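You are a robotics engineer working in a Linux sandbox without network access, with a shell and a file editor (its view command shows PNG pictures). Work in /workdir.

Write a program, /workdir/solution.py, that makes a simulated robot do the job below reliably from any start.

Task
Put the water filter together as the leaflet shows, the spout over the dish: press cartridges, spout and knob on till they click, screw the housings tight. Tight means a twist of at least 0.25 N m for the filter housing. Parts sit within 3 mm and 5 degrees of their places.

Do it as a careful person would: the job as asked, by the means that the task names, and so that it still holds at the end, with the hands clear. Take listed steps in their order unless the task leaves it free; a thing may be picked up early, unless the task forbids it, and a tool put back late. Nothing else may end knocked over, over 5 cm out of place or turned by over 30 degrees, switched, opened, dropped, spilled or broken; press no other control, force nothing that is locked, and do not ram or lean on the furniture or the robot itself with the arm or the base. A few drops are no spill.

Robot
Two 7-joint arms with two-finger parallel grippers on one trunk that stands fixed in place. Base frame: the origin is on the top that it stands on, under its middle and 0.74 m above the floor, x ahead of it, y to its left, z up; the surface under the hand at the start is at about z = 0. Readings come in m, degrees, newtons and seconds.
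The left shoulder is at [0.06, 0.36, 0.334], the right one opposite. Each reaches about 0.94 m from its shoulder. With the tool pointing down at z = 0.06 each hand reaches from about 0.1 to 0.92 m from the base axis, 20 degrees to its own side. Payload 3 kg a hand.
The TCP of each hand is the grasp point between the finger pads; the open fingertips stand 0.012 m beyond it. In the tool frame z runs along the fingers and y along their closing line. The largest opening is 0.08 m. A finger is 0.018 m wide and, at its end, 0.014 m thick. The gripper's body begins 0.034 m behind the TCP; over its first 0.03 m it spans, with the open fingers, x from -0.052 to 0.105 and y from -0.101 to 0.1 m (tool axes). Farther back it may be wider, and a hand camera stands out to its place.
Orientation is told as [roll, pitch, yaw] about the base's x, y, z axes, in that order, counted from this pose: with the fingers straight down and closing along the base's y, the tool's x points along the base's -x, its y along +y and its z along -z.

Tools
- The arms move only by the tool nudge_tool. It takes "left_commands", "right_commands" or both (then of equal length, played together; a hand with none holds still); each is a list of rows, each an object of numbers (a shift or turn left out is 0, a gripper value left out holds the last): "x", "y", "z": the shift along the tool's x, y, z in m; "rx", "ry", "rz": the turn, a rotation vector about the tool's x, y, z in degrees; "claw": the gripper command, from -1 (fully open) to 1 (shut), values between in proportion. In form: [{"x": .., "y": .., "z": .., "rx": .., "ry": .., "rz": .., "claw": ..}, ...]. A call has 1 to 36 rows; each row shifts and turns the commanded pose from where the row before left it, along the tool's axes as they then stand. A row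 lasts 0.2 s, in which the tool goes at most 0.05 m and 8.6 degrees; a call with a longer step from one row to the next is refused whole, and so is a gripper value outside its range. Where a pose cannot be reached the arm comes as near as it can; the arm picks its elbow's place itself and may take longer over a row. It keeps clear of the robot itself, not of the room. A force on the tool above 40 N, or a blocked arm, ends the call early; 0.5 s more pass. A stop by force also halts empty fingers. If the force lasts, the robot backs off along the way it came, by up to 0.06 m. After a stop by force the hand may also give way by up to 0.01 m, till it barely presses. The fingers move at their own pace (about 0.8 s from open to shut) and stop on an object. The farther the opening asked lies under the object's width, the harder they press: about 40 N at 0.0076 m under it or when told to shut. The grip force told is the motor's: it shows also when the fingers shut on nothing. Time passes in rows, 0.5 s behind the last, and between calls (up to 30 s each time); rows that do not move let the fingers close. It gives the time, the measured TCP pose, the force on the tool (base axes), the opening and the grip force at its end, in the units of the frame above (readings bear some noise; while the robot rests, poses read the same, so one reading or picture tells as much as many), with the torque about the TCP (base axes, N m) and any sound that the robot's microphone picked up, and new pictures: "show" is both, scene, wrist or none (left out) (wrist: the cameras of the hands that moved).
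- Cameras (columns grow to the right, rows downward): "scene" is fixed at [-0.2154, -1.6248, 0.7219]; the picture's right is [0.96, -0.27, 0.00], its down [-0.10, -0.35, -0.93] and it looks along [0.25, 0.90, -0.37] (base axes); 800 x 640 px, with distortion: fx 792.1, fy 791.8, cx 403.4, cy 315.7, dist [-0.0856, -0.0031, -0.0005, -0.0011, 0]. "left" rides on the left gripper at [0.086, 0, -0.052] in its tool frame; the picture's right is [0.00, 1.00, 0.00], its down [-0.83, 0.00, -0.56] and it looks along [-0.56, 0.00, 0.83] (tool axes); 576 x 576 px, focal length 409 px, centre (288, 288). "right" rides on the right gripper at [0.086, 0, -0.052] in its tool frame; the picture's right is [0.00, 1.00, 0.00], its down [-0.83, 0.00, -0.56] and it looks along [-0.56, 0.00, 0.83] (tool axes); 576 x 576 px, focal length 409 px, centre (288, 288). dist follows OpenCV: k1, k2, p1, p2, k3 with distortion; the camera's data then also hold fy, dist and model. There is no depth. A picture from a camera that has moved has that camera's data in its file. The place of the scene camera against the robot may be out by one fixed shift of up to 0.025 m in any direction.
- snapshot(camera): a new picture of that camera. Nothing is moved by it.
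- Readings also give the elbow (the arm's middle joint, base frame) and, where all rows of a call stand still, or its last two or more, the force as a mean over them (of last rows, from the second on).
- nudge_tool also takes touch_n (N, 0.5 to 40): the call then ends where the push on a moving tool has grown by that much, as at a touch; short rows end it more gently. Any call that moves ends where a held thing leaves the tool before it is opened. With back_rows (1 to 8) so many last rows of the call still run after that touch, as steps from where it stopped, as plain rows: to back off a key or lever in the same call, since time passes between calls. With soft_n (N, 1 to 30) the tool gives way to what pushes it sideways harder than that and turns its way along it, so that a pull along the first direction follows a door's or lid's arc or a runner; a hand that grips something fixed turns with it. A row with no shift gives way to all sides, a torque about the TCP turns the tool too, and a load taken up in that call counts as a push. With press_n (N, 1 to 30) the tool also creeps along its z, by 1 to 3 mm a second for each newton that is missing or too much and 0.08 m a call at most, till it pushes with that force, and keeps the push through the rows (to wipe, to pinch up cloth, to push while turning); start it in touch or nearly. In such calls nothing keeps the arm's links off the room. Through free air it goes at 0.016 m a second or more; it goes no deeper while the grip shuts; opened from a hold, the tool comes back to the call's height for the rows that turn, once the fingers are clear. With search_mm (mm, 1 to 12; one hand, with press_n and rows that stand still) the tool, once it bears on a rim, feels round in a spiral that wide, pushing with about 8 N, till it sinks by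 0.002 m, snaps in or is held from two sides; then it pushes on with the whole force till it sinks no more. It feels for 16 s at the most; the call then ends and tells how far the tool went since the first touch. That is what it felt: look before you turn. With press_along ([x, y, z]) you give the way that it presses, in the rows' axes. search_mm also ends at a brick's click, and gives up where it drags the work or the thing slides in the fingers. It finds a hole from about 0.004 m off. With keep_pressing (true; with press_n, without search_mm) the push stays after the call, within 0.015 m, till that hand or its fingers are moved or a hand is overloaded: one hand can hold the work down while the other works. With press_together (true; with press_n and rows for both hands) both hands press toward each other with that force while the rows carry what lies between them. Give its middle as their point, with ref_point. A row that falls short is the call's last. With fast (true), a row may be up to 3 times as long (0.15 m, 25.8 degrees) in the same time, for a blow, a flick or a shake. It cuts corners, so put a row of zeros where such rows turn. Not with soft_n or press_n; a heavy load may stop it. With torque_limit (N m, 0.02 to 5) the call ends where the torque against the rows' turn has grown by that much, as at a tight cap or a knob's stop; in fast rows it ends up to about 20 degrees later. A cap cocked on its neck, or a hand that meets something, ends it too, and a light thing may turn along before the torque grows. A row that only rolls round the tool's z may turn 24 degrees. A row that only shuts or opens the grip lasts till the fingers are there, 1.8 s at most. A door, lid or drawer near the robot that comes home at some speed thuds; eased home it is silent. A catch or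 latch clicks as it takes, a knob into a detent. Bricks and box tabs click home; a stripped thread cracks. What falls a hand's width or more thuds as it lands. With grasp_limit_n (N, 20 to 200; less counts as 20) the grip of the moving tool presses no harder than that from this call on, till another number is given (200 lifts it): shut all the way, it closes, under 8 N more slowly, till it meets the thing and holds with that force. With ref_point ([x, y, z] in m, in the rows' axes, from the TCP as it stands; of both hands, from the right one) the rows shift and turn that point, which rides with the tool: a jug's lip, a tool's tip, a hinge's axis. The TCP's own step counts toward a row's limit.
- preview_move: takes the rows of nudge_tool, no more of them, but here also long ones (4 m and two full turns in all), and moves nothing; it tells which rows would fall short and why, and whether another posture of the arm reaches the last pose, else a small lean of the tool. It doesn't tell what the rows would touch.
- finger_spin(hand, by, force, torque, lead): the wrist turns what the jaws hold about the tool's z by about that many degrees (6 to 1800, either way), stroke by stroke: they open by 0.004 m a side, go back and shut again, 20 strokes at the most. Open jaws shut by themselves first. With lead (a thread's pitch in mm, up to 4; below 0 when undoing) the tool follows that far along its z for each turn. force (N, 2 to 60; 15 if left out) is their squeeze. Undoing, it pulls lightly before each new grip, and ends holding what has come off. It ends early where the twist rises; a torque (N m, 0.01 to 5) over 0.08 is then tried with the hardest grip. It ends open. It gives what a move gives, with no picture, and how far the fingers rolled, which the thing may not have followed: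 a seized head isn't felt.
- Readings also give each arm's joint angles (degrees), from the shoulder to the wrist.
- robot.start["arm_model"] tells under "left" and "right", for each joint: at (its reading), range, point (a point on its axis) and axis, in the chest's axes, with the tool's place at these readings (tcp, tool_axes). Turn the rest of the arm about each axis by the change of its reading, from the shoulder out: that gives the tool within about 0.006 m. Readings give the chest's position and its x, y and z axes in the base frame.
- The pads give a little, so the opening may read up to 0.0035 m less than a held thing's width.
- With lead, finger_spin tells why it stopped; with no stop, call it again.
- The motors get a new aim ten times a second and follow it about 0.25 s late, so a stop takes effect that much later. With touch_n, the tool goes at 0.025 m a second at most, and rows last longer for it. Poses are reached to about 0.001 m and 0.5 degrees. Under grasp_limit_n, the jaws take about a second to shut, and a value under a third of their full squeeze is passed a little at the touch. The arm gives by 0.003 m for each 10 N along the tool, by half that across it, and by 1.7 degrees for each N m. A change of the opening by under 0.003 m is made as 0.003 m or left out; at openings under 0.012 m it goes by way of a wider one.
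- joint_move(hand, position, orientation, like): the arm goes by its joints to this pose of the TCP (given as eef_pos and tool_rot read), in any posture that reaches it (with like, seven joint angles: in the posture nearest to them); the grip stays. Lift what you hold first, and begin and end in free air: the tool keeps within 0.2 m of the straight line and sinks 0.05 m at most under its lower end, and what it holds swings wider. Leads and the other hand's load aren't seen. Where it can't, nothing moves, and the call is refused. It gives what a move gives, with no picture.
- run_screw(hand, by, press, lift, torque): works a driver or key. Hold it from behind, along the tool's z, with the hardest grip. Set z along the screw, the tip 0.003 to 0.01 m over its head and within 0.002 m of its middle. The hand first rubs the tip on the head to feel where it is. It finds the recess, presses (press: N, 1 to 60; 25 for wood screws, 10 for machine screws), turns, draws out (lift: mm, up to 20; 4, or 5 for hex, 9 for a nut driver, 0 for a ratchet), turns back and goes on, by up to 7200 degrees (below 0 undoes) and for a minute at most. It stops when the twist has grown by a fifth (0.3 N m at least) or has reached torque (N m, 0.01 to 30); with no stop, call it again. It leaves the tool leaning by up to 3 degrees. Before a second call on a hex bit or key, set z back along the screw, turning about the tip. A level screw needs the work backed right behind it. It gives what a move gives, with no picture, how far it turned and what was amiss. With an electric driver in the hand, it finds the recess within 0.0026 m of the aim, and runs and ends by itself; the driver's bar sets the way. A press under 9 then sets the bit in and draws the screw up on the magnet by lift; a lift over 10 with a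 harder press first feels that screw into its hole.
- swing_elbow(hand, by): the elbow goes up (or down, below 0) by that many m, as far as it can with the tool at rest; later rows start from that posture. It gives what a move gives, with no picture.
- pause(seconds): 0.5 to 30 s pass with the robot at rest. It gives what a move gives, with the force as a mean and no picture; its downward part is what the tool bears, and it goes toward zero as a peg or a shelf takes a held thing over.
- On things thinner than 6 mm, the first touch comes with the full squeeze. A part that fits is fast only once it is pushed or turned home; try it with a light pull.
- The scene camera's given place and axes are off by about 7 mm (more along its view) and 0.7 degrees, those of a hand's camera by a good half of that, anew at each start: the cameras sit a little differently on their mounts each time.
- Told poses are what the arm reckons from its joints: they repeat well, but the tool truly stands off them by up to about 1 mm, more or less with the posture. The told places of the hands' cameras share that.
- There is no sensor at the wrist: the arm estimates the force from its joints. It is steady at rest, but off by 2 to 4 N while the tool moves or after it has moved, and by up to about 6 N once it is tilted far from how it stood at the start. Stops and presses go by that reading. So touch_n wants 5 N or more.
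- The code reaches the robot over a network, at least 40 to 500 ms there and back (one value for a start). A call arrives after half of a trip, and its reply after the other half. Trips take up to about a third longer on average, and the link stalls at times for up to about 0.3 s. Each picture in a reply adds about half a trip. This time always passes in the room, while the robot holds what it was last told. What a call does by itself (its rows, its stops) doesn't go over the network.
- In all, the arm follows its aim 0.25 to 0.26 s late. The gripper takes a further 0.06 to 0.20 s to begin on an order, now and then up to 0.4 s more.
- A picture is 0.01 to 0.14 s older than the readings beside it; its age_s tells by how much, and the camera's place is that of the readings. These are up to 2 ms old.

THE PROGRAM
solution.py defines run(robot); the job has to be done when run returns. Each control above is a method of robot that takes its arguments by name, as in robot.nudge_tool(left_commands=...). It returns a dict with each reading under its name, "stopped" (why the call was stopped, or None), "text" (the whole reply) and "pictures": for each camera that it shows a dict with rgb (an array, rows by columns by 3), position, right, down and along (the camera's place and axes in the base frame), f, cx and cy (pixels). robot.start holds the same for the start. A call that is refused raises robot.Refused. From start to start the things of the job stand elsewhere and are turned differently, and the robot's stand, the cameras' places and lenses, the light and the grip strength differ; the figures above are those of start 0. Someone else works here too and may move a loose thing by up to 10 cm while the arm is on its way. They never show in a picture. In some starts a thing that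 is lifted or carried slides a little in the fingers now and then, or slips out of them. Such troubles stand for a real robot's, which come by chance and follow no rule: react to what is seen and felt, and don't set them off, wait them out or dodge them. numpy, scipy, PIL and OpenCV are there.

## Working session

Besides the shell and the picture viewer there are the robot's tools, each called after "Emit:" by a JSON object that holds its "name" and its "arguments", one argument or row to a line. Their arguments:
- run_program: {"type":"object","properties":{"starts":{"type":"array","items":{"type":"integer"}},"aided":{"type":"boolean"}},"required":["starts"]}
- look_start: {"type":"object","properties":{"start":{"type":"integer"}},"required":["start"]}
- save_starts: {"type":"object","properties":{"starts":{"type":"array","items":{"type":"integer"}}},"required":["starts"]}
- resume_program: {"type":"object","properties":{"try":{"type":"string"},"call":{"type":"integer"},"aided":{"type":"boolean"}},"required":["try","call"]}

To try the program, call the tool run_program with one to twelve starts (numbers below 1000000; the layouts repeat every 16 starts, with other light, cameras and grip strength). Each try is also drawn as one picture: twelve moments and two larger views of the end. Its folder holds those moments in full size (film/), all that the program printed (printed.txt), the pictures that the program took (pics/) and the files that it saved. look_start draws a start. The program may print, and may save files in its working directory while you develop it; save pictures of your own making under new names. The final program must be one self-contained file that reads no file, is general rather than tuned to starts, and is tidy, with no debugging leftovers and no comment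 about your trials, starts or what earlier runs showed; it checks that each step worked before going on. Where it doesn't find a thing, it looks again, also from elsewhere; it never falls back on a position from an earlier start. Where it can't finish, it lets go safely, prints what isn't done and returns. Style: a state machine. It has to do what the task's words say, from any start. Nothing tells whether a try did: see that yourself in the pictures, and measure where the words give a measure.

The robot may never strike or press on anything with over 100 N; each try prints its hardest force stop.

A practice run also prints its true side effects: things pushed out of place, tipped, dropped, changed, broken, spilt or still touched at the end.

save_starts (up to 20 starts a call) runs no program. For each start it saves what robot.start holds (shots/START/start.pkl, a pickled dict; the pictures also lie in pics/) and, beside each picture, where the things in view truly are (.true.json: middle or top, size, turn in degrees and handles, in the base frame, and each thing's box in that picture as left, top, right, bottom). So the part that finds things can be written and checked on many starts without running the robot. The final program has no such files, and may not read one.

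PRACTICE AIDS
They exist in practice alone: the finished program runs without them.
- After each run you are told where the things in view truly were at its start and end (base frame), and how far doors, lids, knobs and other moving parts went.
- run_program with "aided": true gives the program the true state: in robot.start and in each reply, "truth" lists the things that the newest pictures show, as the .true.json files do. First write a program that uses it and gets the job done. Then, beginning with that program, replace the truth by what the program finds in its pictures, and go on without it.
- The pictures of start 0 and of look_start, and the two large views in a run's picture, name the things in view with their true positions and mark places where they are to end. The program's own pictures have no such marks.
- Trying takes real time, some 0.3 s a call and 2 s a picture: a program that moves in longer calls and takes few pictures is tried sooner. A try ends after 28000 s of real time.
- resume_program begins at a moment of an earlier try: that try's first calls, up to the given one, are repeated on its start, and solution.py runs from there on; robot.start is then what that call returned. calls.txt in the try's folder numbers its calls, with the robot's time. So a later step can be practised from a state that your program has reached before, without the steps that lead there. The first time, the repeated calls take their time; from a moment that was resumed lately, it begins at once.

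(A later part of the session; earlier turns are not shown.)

```bash
cd /workdir && cat src/64_grips.py src/66_planning.py
```

```text
# ---------------------------------------------------------------------------
# The ways to hold each part.
# ---------------------------------------------------------------------------
@dataclass(eq=False)
class Grip:
    """The tool's pose in the part's frame, the width it holds, and whether the part can be fitted or stood up so."""
    tool: np.ndarray
    width: float
    cost: float
    fits: bool = False
    stands: bool = True

    @property
    def openings(self):
        return min(self.width + 0.022, 0.08), self.width + 0.009


def both_ways(place, tilt, width, cost, fits=False, azimuth=0):
    """Two grips at a place, the hand leaning by the tilt toward -x, with the camera toward the foot or away from it."""
    tool = turn(2, azimuth) @ shift(*place) @ turn(1, -tilt) @ TOOL_DOWN
    return [Grip(tool, width, cost, fits), Grip(tool @ turn(2, 180), width, cost + 0.3 * (tilt > 40), fits)]


def side_grips(shape, heights, tilts, width, lift=0.002, cost=0.0, azimuth=0):
    """Grips across a lying part that leave the palm clear of it; the first height and tilt are the best."""
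    grips = [grip for i, z in enumerate(heights) for tilt in tilts for grip in both_ways(
        (-lift, 0, z), tilt, width, cost + 0.15 * i + abs(tilt - tilts[0]) / 120, azimuth=azimuth)]
    return [grip for grip in grips if clearance(shape.solids, carry_balls(grip.tool, PALM)).min() > -0.002]


RING_WALL = (0.0265, 0.004)


def ring_grips():
    """Across the ring's wall, the fingertips just clear of the table."""
    return [grip for tilt, z in ((0, 0.016), (12, 0.0175), (25, 0.0165), (40, 0.0168))
            for side in ((1, -1) if tilt else (1,))
            for grip in both_ways((0, RING_WALL[0], z), side * tilt, 0.005, tilt / 10, tilt < 20)]


def spout_grips():
    """From the top when it stands; across the collar, tube or hook, as deep as the table allows, when it lies."""
    grips = both_ways((-0.002, 0, 0.125), 0, 0.008, 0, True)
    grips[0].cost += 3  # The hook would hide the collar from the camera.
    grips += side_grips(SPOUT, (0.122, 0.1), (-20, 20, -40, -60), 0.008, 0, 2.0)
    for azimuth, (lie, _) in zip((-90, 90), SPOUT.lies):
        across = (side_grips(SPOUT, [0.02], (90, 100, 80, 110, 70, 122, 135), 0.026, 0.003, 1.0, azimuth)
                  + side_grips(SPOUT, (0.09, 0.105, 0.072, 0.054), (80, 70, 90), 0.008, 0.002, 0, azimuth))
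        for roll in (-10, 10):
            across += side_grips(SPOUT, [0.02], (90, 105, 120), 0.026, 0.003, 2.0, azimuth + roll)
        for bend in (30, 60, 75, 90, 105, 120, 150):
            spot = lie @ SPOUT.loop @ turn(1, -bend) @ shift(0.028)
            plumb = moved(spin(2, math.atan2(spot[1, 2], spot[0, 2])), origin(spot) + 0.002 * UP) @ TOOL_DOWN
            for half, tilt in itertools.product((0, 180), (0, 14, -14)):
                tool = invert(lie) @ plumb @ turn(2, half) @ turn(1, tilt)
                across.append(Grip(tool, 0.008, 2 + bend / 100 + abs(tilt) / 30, stands=False))
        for grip in across:
            lift = 0.0012 - tips_height(lie @ grip.tool, 0.03)
            grips.append(replace(grip, cost=grip.cost - 100 * max(lift, 0)))
            if lift > 0:
                shallow = invert(lie) @ shift(z=lift) @ lie @ grip.tool
                grips.append(replace(grip, tool=shallow, cost=grip.cost + 60 * lift))
    return grips


def cylinder_grips(shape):
    width, top = 2 * shape.radius, shape.height
    if shape in (DISH, KNOB):
        low = 0.0215 if shape is DISH else 0.017
        grips = [grip for tilt in (0, 10, 20, 32, 45, 58) for grip in both_ways(
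            (0, 0, max(low, tilt / 2300) + (tilt > 0) * 0.002), tilt, width, tilt / 30, tilt < 40)]
        return grips + side_grips(shape, [top / 2], (90, 70, 110, 45, 135), width, 0.003, 1.0) + [
            Grip(shape.flipped @ grip.tool, width, grip.cost + 1) for grip in grips]
    if shape is HOUSING:
        grips = both_ways((0, 0, top - 0.006), 0, width - 0.001, 0, True)[:1]
    else:
        grips = (both_ways((0, 0, top - 0.0335), 0, width, 0, True)[:1]
                 + both_ways((0, 0, top - 0.018), 0, width, 1.5, True)[:1]
                 + both_ways((0, 0, top - 0.018), 20, width, 2, True))
    heights = (top - 0.016, top - 0.03, top / 2, 0.03, 0.016)
    by_the_ends = [grip for inset, cost in ((0.008, 2), (0.002, 3))
                   for z, tilts in ((top - inset, (40, 30)), (inset, (140, 150)))
                   for grip in side_grips(shape, [z], tilts, width, 0.004, cost)]
    return grips + side_grips(shape, heights, (48, 60, 75, 90, 105, 120, 132), width) + by_the_ends


GRIPS = {RING: ring_grips(), SPOUT: spout_grips(),
         **{shape: cylinder_grips(shape) for shape in [HOUSING, DISH, KNOB] + CARTRIDGES}}
# ---------------------------------------------------------------------------
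# Planning what to move next, with which hand and where to.
# ---------------------------------------------------------------------------
AWKWARD = 6.5
STRADDLE = 0.05
HEADINGS = turn(2, np.arange(0, 360, 15))


@dataclass
class Target:
    """The poses at which a part may be let go, their costs, and from how far above it is lowered."""
    places: np.ndarray
    costs: np.ndarray
    hover: float
    seat: Seat = None


@dataclass
class Transfer:
    arm: Arm
    part: Thing
    tool: np.ndarray
    grip: Grip
    opening: float
    target: Target
    route: Route
    onward: Route


@dataclass
class Push:
    arm: Arm
    part: Thing
    tool: np.ndarray
    offset: np.ndarray
    route: Route
    opening: float = 0.0


@dataclass
class Tamp:
    arm: Arm
    part: Thing
    tool: np.ndarray
    seat: Seat
    route: Route
    opening: float = STRADDLE


def grip_frames(part):
    """The poses of the part that its grips refer to. A leaning ring is taken at its high side and levelled so."""
    if part.shape is SPOUT:
        return part.pose[None]
    frames = respun(part.pose) @ HEADINGS
    if part.shape is not RING or not 0.5 < part.pose[2, 2] < 0.985:
        return frames
    walls = frames @ shift(0, *RING_WALL)
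    walls = walls[np.argsort(-walls[:, 2, 3])[:3]]
    level = spin(2, np.arctan2(-walls[:, 0, 1], walls[:, 1, 1]))
    return moved(level, origin(walls) - 0.001 * UP) @ invert(shift(0, *RING_WALL))


def slid(part, offset):
    """Where a push leaves the part. The spout swings round to trail behind its hook."""
    if part.shape is not SPOUT:
        return moved(part.pose, offset)
    loop, angle = origin(part.pose @ SPOUT.loop), np.angle(complex(*part.pose[:2, 2]) / complex(*offset[:2]))
    swing = 2 * math.atan(math.tan(angle / 2) * math.exp(-length(offset) / 0.11)) - angle
    return moved(spin(2, swing) @ moved(part.pose, -loop), loop + offset)


def in_the_hook(part, tools):
    """The tools with their shut fingertips in the spout's hook, just above the table, and a cost for each."""
    tools = moved(tools, origin(part.pose @ SPOUT.loop) * [1, 1, 0] - origin(backed(tools, -0.008)))
    return moved(tools, (0.0015 - tips_height(tools, 0))[:, None] * UP), 0


def behind(part, way, tools):
    """The tools with their shut fingertips near the middle of a cylinder's rear end, and a cost for each."""
    tools = moved(tools, part.middle - origin(backed(tools, -0.008)))
    balls = carry_balls(tools, hand_balls(0))
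    axis = part.pose[:3, 2] * np.sign(part.pose[:3, 2] @ way)
    ahead = (balls[..., :3] - part.middle) @ axis
    off_axis = balls[..., :3] - part.middle - ahead[..., None] * axis
    hollow = part.shape is HOUSING and part.pose[:3, 2] @ way > 0
    middle, half_width = (part.shape.radius, 0.003) if hollow else (0, part.shape.radius)
    meets = np.abs(length(off_axis) - middle) < balls[..., 3] / 2 + half_width
    ahead = np.where(meets, ahead + balls[..., 3], -1)
    first = ahead > ahead.max(1, keepdims=True) - 0.001
    off_centre = length((off_axis * first[..., None]).sum(1) / first.sum(1)[:, None] * [1, 1, 0.3])
    back = part.shape.height / 2 + 0.006 + np.maximum(ahead.max(1), 0)
    return moved(tools, -back[:, None] * axis), 150 * off_centre


def release_width(grip):
    return min(grip.width + (0.01 if grip.fits else 0.024), 0.08)


def tightness(balls, tools, solids, offsets):
    """A cost for how closely the hand passes the solids at these poses, and shifted from them; infinite on contact."""
    costs = np.zeros(len(tools))
    for offset in offsets:
        live = np.flatnonzero(np.isfinite(costs))
        gaps = clearance(solids, carry_balls(offset(tools[live]), balls), 0.015)
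        costs[live] += np.where(gaps.min(-1, initial=1) > 0.0003, 0.04 * ((1 - gaps / 0.015) ** 2).sum(-1), np.inf)
    return costs


def from_above(top):
    return [lambda tools, rise=rise: moved(tools, rise * UP) for rise in (0, 0.012, top / 2, top)]


def backing_off():
    return [lambda tools, distance=distance: backed(tools, distance) for distance in (0, 0.02, RETREAT)]


def arm_costs(arm, tools, costs, solids, most=100):
    """Adds the strain of the best clear posture to the lowest costs; the others become infinite."""
    reach = length(origin(backed(tools, 0.207)) - arm.chain.shoulder)
    costs = np.where((reach > 0.18) & (reach < 0.8) & ~near_body(tools), costs, np.inf)
    best = np.argsort(costs + 4 * np.maximum(np.abs(reach - 0.52) - 0.15, 0))[:min(most, np.isfinite(costs).sum())]
    total = np.full(len(tools), np.inf)
    if len(best):
        postures = arm.chain.solve(tools[best], 30)
        strains = arm.chain.strain(postures)
        usable = np.isfinite(strains) & (strains <= np.sort(strains, 1)[:, 15:16])
        usable[usable] = clearance(solids, arm.link_balls(postures[usable])).min(-1) > 0
        strains = np.where(usable, strains, np.inf)
        easiest = np.argsort(strains, 1)[:, :3]
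        postures = np.nan_to_num(np.take_along_axis(postures, easiest[..., None], 1))
        entries = moved(tools[best], APPROACH * UP)
        way_out = np.stack([tools[best], entries, in_the_open(entries, 0)], 1)[:, None]
        on_the_way = arm.chain.strain(arm.chain.follow(postures, way_out)).max(-1)
        total[best] = costs[best] + np.maximum(np.take_along_axis(strains, easiest, 1), on_the_way).min(1)
    return total


def cheapest(costs, count):
    return np.argsort(costs)[:min(count, np.isfinite(costs).sum())]


class Planner:
    def __init__(self, world, arms):
        self.world, self.arms = world, arms
        self.failures, self.dice = [], np.random.default_rng(0)

    def solids(self, *without):
        return self.world.solids(*without) + self.world.bounds()

    def note_failure(self, arm, tool):
        self.failures.append((arm, tool))

    def bad_luck(self, arm, tools):
        """A cost for poses like those that have gone wrong."""
        costs = np.zeros(len(tools))
        for failed_arm, failed in self.failures:
            if failed_arm is arm:
                near = length(origin(tools) - origin(failed)) < 0.02
                costs += near * np.where(length(turn_between(failed, tools)) < 0.4, 2.4, 0.6)
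        return np.where(costs > 5, np.inf, costs)

    def effort(self, arm, tools):
        return self.bad_luck(arm, tools) + 0.4 * arm.parked + 0.1 * length(turn_between(arm.pose, tools))

    def route(self, arm, entry, end, balls, solids, start=None, posture=None, loaded=False):
        start, posture = (arm.pose, arm.posture) if start is None else (start, posture)
        best = find_route(arm, start, posture, entry, end, balls, solids)
        if best is None or not loaded and best.cost > 3:
            hop = find_hop(arm, start, posture, entry, end, balls, solids)
            if hop is not None and (best is None or hop.cost < best.cost):
                hop.cost += 3 * loaded
                return hop
        return best

    def way_home(self, arm):
        """The route to where the arm waits; from a tight spot, by way of a pose nearby that has one. Or None."""
        balls, solids = hand_balls(arm.width), self.solids()
        route = None if arm.stuck else self.route(arm, arm.park, arm.park, balls, solids)
        if route:
            return route
        steps = self.dice.uniform(-1, 1, (150, 6)) * [0.12, 0.12, 0.05, 0.5, 0.5, 0.5] + [0, 0, 0.05, 0, 0, 0]
        paths = np.array([[moved(arm.pose @ small_motion(share * step * [0, 0, 0, 1, 1, 1]), share * step[:3])
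                           for share in np.arange(1, 9) / 8] for step in steps])
        margin = min(clearance(solids, carry_balls(arm.pose, balls)).min(), 0) - 0.002
        postures, costs = follow_clear(arm, arm.posture, paths, balls, solids, margin)
        for i in np.flatnonzero(costs == 0)[:25]:
            route = self.route(arm, arm.park, arm.park, balls, solids, paths[i, -1], postures[i, -1])
            if route:
                return replace(route, legs=[paths[i]] + route.legs)
        return None

    def ways_to(self, arms, tools, costs, rise, width, solids):
        """Yields an arm, a pose and the route to so far above it, the best first."""
        options = [(cost, arm, tool) for arm in arms for cost, tool in zip(arm_costs(
            arm, tools, costs + self.effort(arm, tools), solids), tools) if np.isfinite(cost)]
        for _, arm, tool in sorted(options, key=lambda option: option[0])[:14]:
            route = self.route(arm, moved(tool, rise * UP), tool, hand_balls(width), solids)
            if route:
                yield arm, tool, route

    def viewpoint(self, arms, point, distance, leans, taken=()):
        """An arm, its pose and its route for a clear view of the point, unlike the views already taken; or None."""
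        solids = self.solids()
        heading, lean, back = grid(np.arange(0, 360, 30), (0, 17, 34, 51, 68), (1, 1.35))
        rotations = turn(2, heading) @ turn(1, lean) @ TOOL_DOWN
        cameras = rotations @ Camera.MOUNT
        eyes = point - (back * distance)[:, None] * cameras[:, :3, 2]
        tools = moved(rotations, eyes - origin(cameras))
        hidden = [any(solid.hides(eye, point[None], 0.06)[0] for solid in solids) for eye in eyes]
        costs = 8.0 * np.array(hidden) + 4 * ~np.isin(lean, leans) + 4 * (back > 1)
        costs += 5 * tightness(hand_balls(0.08) + [0, 0, 0, 0.015], tools, solids, backing_off())
        for view in taken:
            costs += 4 * np.exp(-length(turn_between(view.tool, tools)) ** 2)
            costs += 4 * np.exp(-(length(eyes - origin(view.pose)) / (0.35 * distance)) ** 2)
        return next(self.ways_to(arms, tools, costs, 0, 0.08, solids), None)

    # Where a part may go.

    def spots(self, part, room, solids):
        """Free places on the table, spread out, the handiest first."""
        middle = origin(self.world.base.pose)
        points = np.stack(grid(np.arange(0.19, 0.62, 0.02), middle[1] + np.arange(-0.42, 0.53, 0.02), [0.015]), -1)
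        solids = [solid for solid in solids if solid is not TABLE] + self.world.ghosts(None)
        gaps = clearance(solids, np.insert(points, 3, 0, 1), 0.16)
        reach = length(from_column(points))
        costs = 2 * length(points - part.middle) + length(points - middle) + 25 * np.maximum(room + 0.04 - gaps, 0)
< truncated lines 315-324 >
        """The target of setting the part down in the open in one of these ways (pose, cost)."""
        spots, places, costs = self.spots(part, room, solids), [], []
        for lie, extra in lies:
            places.append(np.reshape([moved(HEADINGS @ lie, spot) for spot, _ in spots], (-1, 4, 4)))
            costs.append(np.repeat([cost + extra for _, cost in spots], len(HEADINGS)))
            if spots and abs(lie[2, 2]) < 0.2:
                costs[-1] += 2 * self.upending(part, lie, places[-1], solids + self.world.ghosts(part))
        return Target(np.concatenate(places), np.concatenate(costs), 0.035)

    def upending(self, part, lie, places, solids):
        """A cost for how awkward it would be to stand the part up from each of these places."""
        grips = [grip for grip in GRIPS[part.shape]
                 if grip.stands and 0.15 < -grip.tool[2, 2] < 0.72 and (lie @ grip.tool)[2, 2] < -0.6]
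        grips = sorted(grips, key=lambda grip: grip.cost)[:6]
        tools = np.concatenate([places @ grip.tool for grip in grips])
        costs = np.repeat([3 * max(0.45 + grip.tool[2, 2], 0) for grip in grips], len(places))
        costs = costs + tightness(hand_balls(grips[0].openings[0]), tools, solids, from_above(APPROACH))
        costs = [arm_costs(arm, tools, costs, solids, len(tools)) for arm in self.arms]
        return np.minimum(np.reshape(costs, (-1, len(places))).min(0), 6)

    def fallbacks(self, part, solids):
        """For a part that can't be brought to its target: the open table, then the place that it came from."""
        yield self.on_table(part, [(UPRIGHT, 0)] + [(lie, 1) for lie, _ in part.shape.lies], 0.07, solids)
        yield Target(part.pose[None], np.zeros(1), 0.035)

    def at_seat(self, seat):
        pose = moved(self.world.seat_pose(seat), seat.let_go * UP)
        places = pose[None] if seat.shape is SPOUT else pose @ HEADINGS
        return Target(places, np.zeros(len(places)), seat.hover, seat)

    def taken(self, part, target, without):
        """Whether another loose part lies in the way down to the seat."""
        solids = [solid for other in self.world.loose() if other not in (part, *without) for solid in other.solids]
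        poses = moved(target.places[0], np.linspace(-target.seat.let_go, target.hover, 8)[:, None] * UP)
        return clearance(solids, carry_balls(poses, part.shape.balls)).min() < 0

    # How to hold it at both ends.

    def picks(self, part, grips, solids):
        """The grips that the hand has room for, as arrays: grip's index, tool's pose, opening, cost."""
        poses = grip_frames(part)
        lifted = carry_balls(moved(part.pose, np.arange(0.006, 0.06, 0.006)[:, None] * UP), part.shape.balls)
        over = [solid for solid in solids if solid not in self.world.rest.solids]
        free = clearance(over, lifted).min() > -0.005 or self.world.stuck_on(part) is not None
        solids, rows = solids + part.solids * (part.shape is SPOUT), []
        for i, grip in enumerate(grips):
            tools = poses @ grip.tool
            usable = (tools[:, 2, 2] < 0.05) & free
            for extra, opening in zip((0, 0.6), grip.openings):
                live = np.flatnonzero(usable)
                costs = tightness(hand_balls(opening), tools[live], solids, from_above(APPROACH)) if len(live) else []
                rows += [(i, tools[k], opening, grip.cost + extra + cost + 3 * abs(tools[k, 2, 1]))
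                         for k, cost in zip(live, costs) if np.isfinite(cost)]
                usable[live[np.isfinite(costs)]] = False
        return [np.array(column) for column in zip(*rows)]

    def placings(self, arm, part, hold, grip, target, solids):
        """The cost of each of the target's places for a part that is held so (the tool's pose in its frame)."""
        tools = target.places @ hold
        costs = target.costs + self.bad_luck(arm, tools) + np.where(tools[:, 2, 2] < 0.1, 0, np.inf)
        costs += np.where(grip.stands | (target.places[:, 2, 2] < 0.8), 0, np.inf)
        costs += 8 * np.maximum(tools[:, 2, 2] + 0.5, 0) * (part.shape is not SPOUT)
        for width, offsets in ((grip.width, from_above(target.hover)), (release_width(grip), backing_off())):
            live = np.isfinite(costs)
            costs[live] += tightness(hand_balls(width), tools[live], solids, offsets)
        if target.seat and part.shape is HOUSING:
            costs += tightness(hand_balls(grip.width + 0.008), tools, solids, from_above(0.02)).max()
        return arm_costs(arm, tools, costs, solids)

    def carry_route(self, arm, part, hold, grip, target, costs, solids, start=None, posture=None):
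        """The best place for the held part and the route there, or None."""
        tools = target.places @ hold
        balls = np.vstack([hand_balls(grip.width), carry_balls(invert(hold), part.shape.balls)])
        now = arm.pose if start is None else start
        costs = costs + 0.3 * length(turn_between(now, tools))
        found = []
        for i in cheapest(costs, 10):
            route = self.route(arm, moved(tools[i], target.hover * UP), tools[i], balls, solids, start, posture, True)
            if route is not None:
                found.append((costs[i] + route.cost, target.places[i], route))
                if len(found) > 2 or found[-1][0] < 2 * costs[i] + 1:
                    break
        return min(found, key=lambda entry: entry[0])[1:] if found else None

    def transfer(self, part, target, without, routed=True, limit=np.inf):
        """The best way to bring the part to the target, or None. Unless routed, tells only whether there is room."""
        solids = self.solids(part, *without)
        grips = [grip for grip in GRIPS[part.shape] if grip.fits or not target.seat]
        picks = self.picks(part, grips, solids)
        if not picks or not len(target.places) or target.seat and self.taken(part, target, without):
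            return None
        indices, tools, openings, costs = picks
        placing, options = {}, []
        for arm in self.arms:
            fetching = arm_costs(arm, tools, costs + self.effort(arm, tools), solids, 250)
            usable = 0
            for i in dict.fromkeys(indices[cheapest(fetching, len(fetching))]):
                placing[arm, i] = self.placings(arm, part, grips[i].tool, grips[i], target, solids)
                if np.isfinite(placing[arm, i]).any():
                    if not routed:
                        return True
                    options += [(fetching[k] + placing[arm, i].min() + 0.3 * rank, arm, k)
                                for rank, k in enumerate(cheapest(np.where(indices == i, fetching, np.inf), 5))]
                    usable += 1
                    if usable > 6:
                        break
        options = sorted((option for option in options if option[0] < limit), key=lambda option: option[0])
        for _, arm, k in options[:20]:
            grip, lifted = grips[indices[k]], moved(tools[k], APPROACH * UP)
            route = self.route(arm, lifted, tools[k], hand_balls(openings[k]), solids + part.solids)
            if route is None:
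                continue
            posture = arm.chain.follow(route.posture, straight(tools[k], lifted, 3))[-1]
            costs = placing[arm, indices[k]]
            found = self.carry_route(arm, part, grip.tool, grip, target, costs, solids, lifted, posture)
            if found:
                return Transfer(arm, part, tools[k], grip, openings[k], target, route, found[1])
        return None

    # What can be done with a part.

    def tamp(self, ring, seat, without):
        """Presses down a ring that sticks round its neck, with one finger on its high side."""
        solids = self.solids(ring, *without)
        tools = self.world.seat_pose(seat) @ HEADINGS @ shift(z=RING.height + 0.012) @ TOOL_DOWN
        costs = 4 * np.abs(tools[:, :2, 0] @ unit(ring.pose[:2, 2]))
        costs += tightness(hand_balls(STRADDLE + 0.002), tools, solids, from_above(APPROACH))
        for arm, tool, route in self.ways_to(self.arms, moved(tools, 0.028 * UP), costs, APPROACH, STRADDLE, solids):
            return Tamp(arm, ring, tool, seat, route)
        return None

    def advance(self, part, without=(), routed=True):
        """Fits an upright part; stands a lying one up; lays one down that stands on its head."""
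        if part.shape is RING and self.world.stuck_on(part):
            return self.tamp(part, self.world.stuck_on(part), without)
        if upright(part.pose):
            plans = (self.transfer(part, self.at_seat(seat), without, routed) for seat in self.world.seats_for(part))
            return next((plan for plan in plans if plan), None)
        if part.pose[2, 2] < -0.8:
            lies = [(part.shape.lying, 0)] + [(part.shape.leaning(90 + lean), 2) for lean in (25, -25)]
        else:
            lies = [(UPRIGHT, 0)] + [(part.shape.leaning(lean), 2) for lean in (25, -25) if part.shape in (KNOB, DISH)]
        target = self.on_table(part, lies, 0.065, self.solids(part, *without))
        limit = np.inf if part.set_aside or part.shape is SPOUT else AWKWARD
        return self.transfer(part, target, without, routed, limit)

    def set_aside(self, part, without=(), routed=True):
        """Moves a part into the open, lying as it does."""
        if part.set_aside > 3:
            return None
        lie = nearest_lie(part.shape, part.pose)
        stands = abs(lie[2, 2]) > 0.8 and part.shape is not SPOUT
        room = 0.045 + (part.shape.radius if stands else part.shape.height / 2)
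        return self.transfer(part, self.on_table(part, [(lie, 0)], room, self.solids(*without)), without, routed)

    def push(self, part, without=(), routed=True, farthest=0.3, most_skew=15):
        """Slides a lying part till there is room to take it: a cylinder along its axis, the spout by its hook."""
        if part.shape.height < 0.05 or abs(part.pose[2, 2]) > 0.3 or part.set_aside > 6:
            return None
        solids, probe = self.solids(part, *without), Thing(part.shape)
        axis = unit(part.pose[:3, 2] * [1, 1, 0])
        if part.shape is SPOUT:
            ways = [way for way in HEADINGS[::2, :3, 0] if way @ axis > -0.1]
        else:
            lines = (axis, *self.world.base.pose[:3, :2].T)
            ways = [side * way for way in lines for side in (1, -1) if abs(way @ axis) > np.cos(np.radians(most_skew))]
        for distance in np.arange(0.03, farthest, 0.02):
            for way in list(ways):
                probe.put(slid(part, distance * way))
                ends = moved(np.stack([probe.pose, slid(part, (distance + 0.015) * way)]), 0.004 * UP)
                blocked = clearance(solids, carry_balls(ends, part.shape.balls)).min() < -0.004
                if blocked or probe.middle[0] < 0.08 or abs(probe.middle[1] - self.world.base.middle[1]) > 0.52:
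                    ways = [other for other in ways if other is not way]
                elif self.can_take(probe, solids):
                    plan = self.pushing(part, way, distance + (0.025 if part.shape is SPOUT else 0.015), solids)
                    if plan:
                        return plan
                    ways = [other for other in ways if other is not way]
        return None

    def pushing(self, part, way, distance, solids):
        """The best way to slide the part so far."""
        lean, azimuth, roll = grid((0, 15, 30, 42, 52, 60), np.arange(0, 360, 22.5), np.arange(0, 360, 22.5))
        tools = turn(2, np.degrees(math.atan2(way[1], way[0])) + azimuth) @ turn(1, lean) @ turn(2, roll) @ TOOL_DOWN
        tools = tools[(lean > 0) | (azimuth == 0)]
        tools, costs = in_the_hook(part, tools) if part.shape is SPOUT else behind(part, way, tools)
        along = [lambda tools, share=share: moved(tools, share * distance * way) for share in np.linspace(0.1, 1, 10)]
        costs += (tightness(hand_balls(0), tools, solids + part.solids, from_above(APPROACH))
                  + tightness(hand_balls(0), tools, solids, along) / 3 + 3 * (1 + tools[:, 2, 2]))
        for arm, tool, route in self.ways_to(self.arms, tools, costs, APPROACH, 0, solids + part.solids):
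            stroke = line(tool, moved(tool, distance * way))
            _, blocked = follow_clear(arm, route.posture, stroke[None], PALM, solids, 0)
            if not blocked[0]:
                return Push(arm, part, tool, (distance + 0.006) * way, route)
        return None

    # Which of them comes next.

    def can_take(self, part, solids):
        picks = self.picks(part, GRIPS[part.shape], solids)
        return bool(picks) and any(np.isfinite(arm_costs(arm, picks[1], picks[3], solids)).any() for arm in self.arms)

    def shut_in(self, part):
        """Whether the parts that are fitted before it would leave the hands no room to take it."""
        return not self.can_take(part, self.solids(*self.world.loose()) + self.world.ghosts(part))

    def in_the_way(self, part, action):
        """The fewest loose parts that must go before the action can be done; None if that wouldn't help."""
        others = sorted((other for other in self.world.loose() if other is not part),
                        key=lambda other: -length(other.middle - part.middle))
        if not action(part, others, False):
            return None
        for other in list(others):
            rest = [kept for kept in others if kept is not other]
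            others = rest if action(part, rest, False) else others
        return others[::-1]

    def free_up(self, part, actions, depth=2):
        """The first of the actions that can be done, or else the first step toward making room for one."""
        for action in actions:
            plan = action(part)
            if not plan and depth:
                plans = (self.free_up(other, (self.set_aside, self.push), depth - 1)
                         for other in self.in_the_way(part, action) or [])
                plan = next((plan for plan in plans if plan), None)
            if plan:
                return plan
        return None

    def next_plan(self):
        """Parts that would get shut in come first. Long and skew pushes, which may turn a part, are last resorts."""
        clearing = (self.set_aside, partial(self.push, farthest=0.08), self.push, partial(self.push, most_skew=37))
        due = self.world.due()
        if due[0].shape is not RING:
            for part in self.world.loose():
                plan = self.shut_in(part) and self.free_up(part, clearing)
                if plan:
                    return plan
        due.sort(key=lambda part: (not upright(part.pose), length(part.middle - self.world.base.middle)))
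        plans = itertools.chain((self.advance(part) for part in due),
                                (self.free_up(part, (self.advance, *clearing)) for part in due))
        return next((plan for plan in plans if plan), None)
```

```bash
cd /workdir && cat src/70_job.py
```

```text
# ---------------------------------------------------------------------------
# The job, as a state machine. Each state is a method that returns the next state.
# ---------------------------------------------------------------------------
class State(Enum):
    SURVEY = auto()
    CHOOSE = auto()
    APPROACH = auto()
    GRASP = auto()
    PUSH = auto()
    TAMP = auto()
    CARRY = auto()
    ALIGN = auto()
    SET_DOWN = auto()
    FIT = auto()
    PRESS = auto()
    SCREW = auto()
    RELEASE = auto()
    CHECK = auto()
    REVIEW = auto()
    LOOK_AGAIN = auto()
    RECOVER = auto()
    LEAVE = auto()
    END = auto()


MOST_SETBACKS, MOST_PLANS, MOST_TRIES = 40, 120, 3
TIGHT, LEAST_TURN = 0.5, 720
# Where the left camera stops to see the whole table (x, y, z, heading, lean); the right one mirrors it.
SURVEY_STOPS = ((0.30, 0.62, 0.50, 40, 42), (0.45, 0.36, 0.52, 0, 34), (0.38, 0.22, 0.50, -10, 52),
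                (0.27, 0.08, 0.48, -60, 34), (0.42, 0.06, 0.52, -90, 34), (0.38, -0.10, 0.50, -20, 34),
                (0.40, 0.0, 0.50, 40, 34))
# Further stops of a repeated survey, for the far corners of the table.
CORNER_STOPS = ((0.54, 0.52, 0.50, 90, 34), (0.40, 0.52, 0.48, 10, 8))


def survey_pose(side, x, y, z, heading, lean):
    rotation = turn(2, side * heading) @ turn(1, lean) @ TOOL_DOWN
    return moved(rotation, [x, side * y, z] - origin(rotation @ Camera.MOUNT))


class Job:
    def __init__(self, robot):
        self.robot, self.world = robot, World()
        self.arms = [Arm(robot, hand) for hand in ("left", "right")]
        self.planner = Planner(self.world, self.arms)
        self.plan = self.hold = self.place = self.goal = self.missing = self.last_seen = None
        self.setbacks = self.plans = self.dead_ends = 0
        self.replans = self.failed_tries = 0

    def run(self):
        state = State.SURVEY
        while state is not State.END:
            try:
                state = getattr(self, state.name.lower())()
            except Exception as trouble:
                state = self.setback(trouble, State.END if state is State.LEAVE else State.RECOVER)
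            if self.setbacks > MOST_SETBACKS and state is not State.END:
                state = State.LEAVE
        for seat in self.world.open_seats():
            print(f"Not done: a {seat.shape.name} isn't fitted.")

    def setback(self, trouble, state):
        self.setbacks += 1
        print(f"Setback: {trouble}")
        return state

    # Moving and looking.

    def send_home(self, arm):
        if arm.parked:
            return
        self.arm = arm
        route = self.planner.way_home(arm)
        arm.stuck = True
        if route:
            arm.follow(route)
        else:
            arm.go(in_the_open(arm.pose, LEVELS[-2]))
            arm.hop(arm.easiest(arm.park))
        arm.stuck = False

    def call_on(self, arm):
        """Gives the table to this arm."""
        for other in self.arms:
            if other is not arm:
                self.send_home(other)
        self.arm = arm

    def start_out(self, arm, goal, route, width=None):
        self.call_on(arm)
        self.goal = goal
        if width is not None:
            arm.grip(width)
        arm.follow(route, goal)

    def look_at(self, point, distance, count, leans=(0, 17, 34), arms=None):
        """Pictures of a point from several sides."""
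        views = []
        for _ in range(count):
            found = self.planner.viewpoint(arms or self.arms, point, distance, leans, views)
            if found:
                self.start_out(*found)
                views.append(self.arm.look())
        return views

    def sweep(self, stops, offset):
        """Pictures of the whole table from high above it."""
        views = []
        for arm in self.arms:
            self.call_on(arm)
            self.send_home(arm)
            arm.grip(0.08)
            relief = find_hop(arm, arm.pose, arm.posture, arm.park, arm.park, hand_balls(0.08), self.planner.solids())
            if relief and arm.chain.strain(arm.posture) > 1.0:
                arm.follow(relief)
            for stop in stops:
                arm.travel(line(arm.pose, moved(survey_pose(arm.side, *stop), offset), 0.045), exactly=False)
                views.append(arm.look())
        return views

    def miss(self, part, place):
        """Gives up the part's known pose, to look for it round the place."""
        self.missing, self.last_seen, part.seat = part, place, None
        part.put(None)
        return State.LOOK_AGAIN

    def lose(self, part, trouble):
        return self.setback(f"the {part.shape.name} {trouble}", self.miss(part, part.middle))

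    # The states.

    def survey(self):
        """Finds the base, the cameras' errors and all that is loose."""
        world, first = self.world, self.world.base.pose is None
        if first:
            for arm in self.arms:
                arm.go(raised(arm.pose, arm.park[2, 3]), 0.045)
        stops = SURVEY_STOPS if first else CORNER_STOPS + SURVEY_STOPS
        views = self.sweep(stops, 0.03 * np.array([0, (self.dead_ends + 1) % 3 - 1, 0]))
        if first:
            world.find_base(views)
            if world.base.pose is None:
                return self.dead_end("the base isn't found")
        world.search_anew(views)
        if first:
            world.read_labels(views)
            for arm in self.arms[::-1]:
                views += self.look_at(carry(world.base.pose, np.array([[0, 0.03, DECK]]))[0], 0.22, 3, (0,), [arm])
            world.base.put(calibrate(views, world.base.pose, world.solids(world.base))[0])
            for thing in world.things[1:]:
                if thing.pose is not None:
                    thing.put(world.settle(thing, thing.pose, views)[0])
        return State.CHOOSE

    def dead_end(self, trouble):
        self.dead_ends += 1
        self.planner.failures.clear()
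        for part in self.world.parts:
            part.set_aside = min(part.set_aside, 1)
        return self.setback(trouble, State.SURVEY if self.dead_ends < 4 else State.LEAVE)

    def choose(self):
        world = self.world
        self.plans += 1
        if self.plans > MOST_PLANS:
            return State.LEAVE
        if not world.open_seats():
            return State.REVIEW
        if not world.due():
            return self.dead_end(f"no {world.open_seats()[0].shape.name} is found")
        self.plan = self.planner.next_plan()
        if self.plan:
            return State.TAMP if isinstance(self.plan, Tamp) else State.APPROACH
        if all(arm.parked for arm in self.arms):
            return self.dead_end(f"there is no way to the {world.due()[0].shape.name}")
        for arm in self.arms:
            self.send_home(arm)
        return State.CHOOSE

    def approach(self):
        """Brings the hand over the part and makes sure that it still lies as planned."""
        plan, world = self.plan, self.world
        arm, part = plan.arm, plan.part
        self.start_out(arm, plan.tool, plan.route, plan.opening)
        if isinstance(plan, Transfer) and not arm.in_reach(plan.onward.legs[0]):
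            raise Halt("the way on is out of reach")
        view, planned = arm.look(), part.pose
        pose, support = world.refit(part, planned, [view])
        found_again = part is self.missing and length(part.middle - self.last_seen) < 0.004
        if support < 0.3 and not found_again or self.replans > 3:
            self.replans = 0
            self.planner.note_failure(arm, plan.tool)
            return self.lose(part, "isn't where it was")
        if support >= 0.3:
            part.put(pose)
            world.orient(part, [view])
        self.goal = part.pose @ invert(planned) @ plan.tool
        self.replans += 1
        if differ(self.goal, plan.tool, 0.006 * self.replans, 6 * self.replans):
            return State.CHOOSE
        self.replans = 0
        arm.go(moved(self.goal, APPROACH * UP))
        if arm.feel(self.goal) > 0.003:
            raise Halt("the fingers met something")
        return State.PUSH if isinstance(plan, Push) else State.GRASP

    def grasp(self):
        arm, plan = self.arm, self.plan
        arm.grip(0)
        if not arm.holds(plan.grip.width):
            raise Halt(f"the {plan.part.shape.name} isn't in the fingers")
        self.hold, self.place, self.failed_tries, arm.clicked = plan.grip.tool, plan.part.pose, 0, False
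        if plan.part.shape is HOUSING and plan.target.seat and plan.target.seat is self.world.stuck_on(plan.part):
            self.place = self.world.seat_pose(plan.target.seat)
            return State.SCREW
        arm.go(moved(self.goal, APPROACH * UP), 0.015)
        return State.CARRY

    def push(self):
        arm, plan = self.arm, self.plan
        start, way = origin(arm.pose), unit(plan.offset)
        plan.part.set_aside += 1
        arm.feel(moved(self.goal, plan.offset), force=15)
        place = plan.part.middle + origin(arm.pose) - start
        arm.go(moved(arm.pose, -0.008 * way))
        arm.rise(APPROACH)
        return self.miss(plan.part, place)

    def tamp(self):
        arm, plan = self.plan.arm, self.plan
        self.start_out(arm, plan.tool, plan.route, plan.opening)
        arm.go(plan.tool)
        arm.feel(moved(plan.tool, -0.028 * UP), 0.003, 12)
        arm.go(moved(plan.tool, 0.03 * UP))
        plan.part.seat = plan.seat
        plan.part.put(self.world.seat_pose(plan.seat))
        return State.CHECK

    def carry(self):
        """Brings the part over its target; where that keeps going wrong, over the table, to be taken anew."""
        arm, plan, planner = self.arm, self.plan, self.planner
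        solids = planner.solids(plan.part)
        wanted = [plan.target] if self.failed_tries < MOST_TRIES * (1 if plan.target.seat else 2) else []
        fallbacks = planner.fallbacks(plan.part, solids) if self.failed_tries < 2 * MOST_TRIES else []
        for target in itertools.chain(wanted, fallbacks):
            costs = planner.placings(arm, plan.part, self.hold, plan.grip, target, solids)
            found = planner.carry_route(arm, plan.part, self.hold, plan.grip, target, costs, solids)
            if found:
                plan.target, (self.place, route) = target, found
                self.goal = self.place @ self.hold
                arm.follow(route, self.goal, step=GENTLE)
                return State.ALIGN
        planner.note_failure(arm, plan.tool)
        self.put_down_here()
        return self.lose(plan.part, "can't be carried on")

    def align(self):
        """Sees how the part sits in the fingers, and where its seat is in the same picture."""
        arm, part, seat, world = self.arm, self.plan.part, self.plan.target.seat, self.world
        if not arm.holds(self.plan.grip.width):
            raise Halt(f"the {part.shape.name} has left the fingers")
        view, planned = arm.look(), self.goal
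        pose, support = locate(part.shape, arm.pose @ invert(self.hold), [view], [], IN_HAND, arm.pose)
        if seat and part.set_aside < 2 and support < (0.5 if part.shape is SPOUT else 0.3):
            self.failed_tries = MOST_TRIES
            return self.setback(f"the {part.shape.name} isn't held as planned", State.CARRY)
        if support > 0.3:
            self.hold = invert(pose) @ arm.pose
        self.goal = self.place @ self.hold
        if differ(self.goal, planned, 0.012, 8):
            return self.setback(f"the {part.shape.name} has slid in the fingers", State.CARRY)
        if seat is None:
            return State.SET_DOWN
        blockers = world.solids(part) + [solid.placed(pose) for solid in part.shape.solids]
        base, support = fit(BASE, world.base.pose, [view], blockers, NEARLY_FIXED, search=0.003)
        if support > 0.4:
            self.goal = moved(self.goal, origin(base @ shift(*seat.place)) - origin(world.seat_pose(seat)))
        return State.FIT

    def set_down(self):
        """An early touch is tried again elsewhere; if it comes there too, the part hangs lower than it seems."""
        arm, part = self.arm, self.plan.part
        arm.go(moved(self.goal, self.plan.target.hover * UP))
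        if self.lower(0.02, -0.006) > 0.008 and not self.failed_tries:
            raise Halt("the place isn't free")
        part.set_aside += upright(part.pose) == upright(self.place)
        part.put(self.place)
        arm.grip(max(self.plan.grip.width + 0.004, 0.012), 1.6)  # The part stops rocking between the fingers.
        self.let_go()
        return State.CHECK

    def lower(self, near, last):
        """Lowers the held part till it touches or is so far above its goal, slowly once near. Returns its height."""
        if self.arm.feel(moved(self.goal, near * UP), 0.004, 6) < 0.002:
            self.arm.feel(moved(self.goal, last * UP), 0.0015, 6)
        return self.height()

    def height(self):
        """How far the held part still is above its goal."""
        return self.arm.pose[2, 3] - self.goal[2, 3]

    def put_down_here(self):
        self.arm.feel(moved(self.arm.pose, -self.arm.pose[2, 3] * UP))
        self.plan.part.put(self.arm.pose @ invert(self.hold))
        self.let_go()

    def let_go(self):
        self.hold = None
        self.arm.grip(release_width(self.plan.grip))
        self.arm.go(backed(self.arm.pose, RETREAT), 0.015)

    def fit(self):
        """Lowers the part onto its seat, feeling for the way in where it stays on a rim."""
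        arm, shape, seat = self.arm, self.plan.part.shape, self.plan.target.seat
        arm.go(moved(self.goal, seat.hover * UP))
        if self.lower(0.025, 0 if shape is RING else -0.002) > seat.entered and shape is not RING:
            arm.press(10, search_mm=4)
        if shape not in (RING, HOUSING, DISH):
            return State.PRESS
        if self.height() > seat.entered:
            raise Halt(f"the {shape.name} doesn't go onto its seat")
        return State.SCREW if shape is HOUSING else State.RELEASE

    def press(self):
        """Presses harder and harder till the part clicks; with more than a steady push only past the rims.

        A cartridge that stays high a second time is taken to be past them, hanging lower than it seems.
        """
        arm, seat = self.arm, self.plan.target.seat
        for force in (15, 22, 30, 30):
            if not arm.clicked:
                arm.press(force)
            if not arm.clicked and self.height() < -0.02:
                self.failed_tries = MOST_TRIES
                raise Halt(f"the {seat.shape.name} gives way in the fingers")
        entered = self.height() < seat.entered or seat.shape in CARTRIDGES and self.failed_tries > 0
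        for step in (0.0008, 0.0016, 0.003):
            if entered and not arm.clicked:
                arm.feel(moved(arm.pose, -0.024 * UP), step, 40)
        if not arm.clicked:
            raise Halt(f"the {seat.shape.name} doesn't click")
        return State.RELEASE

    def screw(self):
        """Screws the housing down tight. One that gets tight too soon, or not at all, is taken off again."""
        arm, start, turned, tight = self.arm, self.height(), 0, False
        for _ in range(3):
            if not tight:
                more, tight = arm.twist(1100, TIGHT)
                turned += more
        if tight and turned > LEAST_TURN and start - self.height() > 0.003:
            return State.RELEASE
        arm.twist(-1400, 2 * TIGHT)
        raise Halt("the housing doesn't screw down")

    def release(self):
        part, seat = self.plan.part, self.plan.target.seat
        part.seat = seat
        part.put(moved(self.place, -seat.let_go * UP))
        self.let_go()
        return State.CHECK

    def check(self):
        """Looks whether the part stays where it was let go."""
        part, world = self.plan.part, self.world
        if part.seat and part.shape not in (RING, DISH):
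            if world.sits(part, [self.arm.look()]) or world.sits(part, self.look_at(part.middle, 0.25, 2)):
                return State.CHOOSE
            return self.lose(part, "doesn't stay on its seat")
        pose, support = world.settle(part, part.pose, [self.arm.look()])
        if support < 0.3:
            return self.lose(part, "isn't where it was put")
        if part.seat and length(origin(pose) - origin(part.pose)) < 0.003 and pose[2, 2] > 0.996:
            return State.CHOOSE
        part.put(pose)
        if part.seat:
            part.seat = None
            return self.setback(f"the {part.shape.name} isn't on its seat", State.CHOOSE)
        return State.CHOOSE

    def review(self):
        """Looks whether the parts that a hand could have knocked off are still in their places."""
        world = self.world
        views = self.look_at(carry(world.base.pose, np.array([[*RECESS, 0.06]]))[0], 0.3, 3, (0, 17))
        for part in world.parts:
            if views and part.shape in (DISH, SPOUT, KNOB) and not world.sits(part, views):
                return self.lose(part, "has left its seat")
        return State.LEAVE

    def look_again(self):
        """Looks for what is missing where it was last seen; if it seems to be well off from there, once more there."""
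        part, place, world = self.missing, self.last_seen, self.world
        wanted = [part] + world.loose()
        for _ in range(2):
            part.put(None)
            views = self.look_at(place, 0.34, 4)
            if views:
                world.update(views)
                world.search(views)
            if any(other.pose is None for other in wanted):
                return State.SURVEY
            if part.seat or length((part.middle - place)[:2]) < 0.1:
                break
            place = part.middle
        return State.CHOOSE

    def recover(self):
        """Draws the hand back after a move that went wrong."""
        arm = self.arm
        if self.goal is not None:
            self.planner.note_failure(arm, self.goal)
        self.goal = None
        if self.hold is not None and arm.holds(self.plan.grip.width):
            if arm.clicked and self.plan.target.seat:
                return State.RELEASE
            self.failed_tries += 1
            arm.feel(raised(arm.pose, (self.place @ self.hold)[2, 3] + self.plan.target.hover), force=30)
            return State.CARRY
        dropped, self.hold = self.hold, None
        if self.plan and arm is self.plan.arm:
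            arm.grip(self.plan.opening)
        arm.feel(raised(arm.pose, min(arm.pose[2, 3] + APPROACH, 0.25)), force=30)
        if self.plan is None or self.plan.part.pose is None:
            return State.SURVEY
        if dropped is not None:
            self.plan.part.put(arm.pose @ invert(dropped))
        if self.plan.part.seat or length(origin(arm.pose) - self.plan.part.middle) > 0.15:
            return State.CHOOSE
        return self.miss(self.plan.part, self.plan.part.middle * [1, 1, 0])

    def leave(self):
        """Puts down what is still held and takes both hands away."""
        if self.hold is not None:
            self.put_down_here()
        for arm in self.arms:
            self.send_home(arm)
        return State.END


def run(robot):
    Job(robot).run()
```

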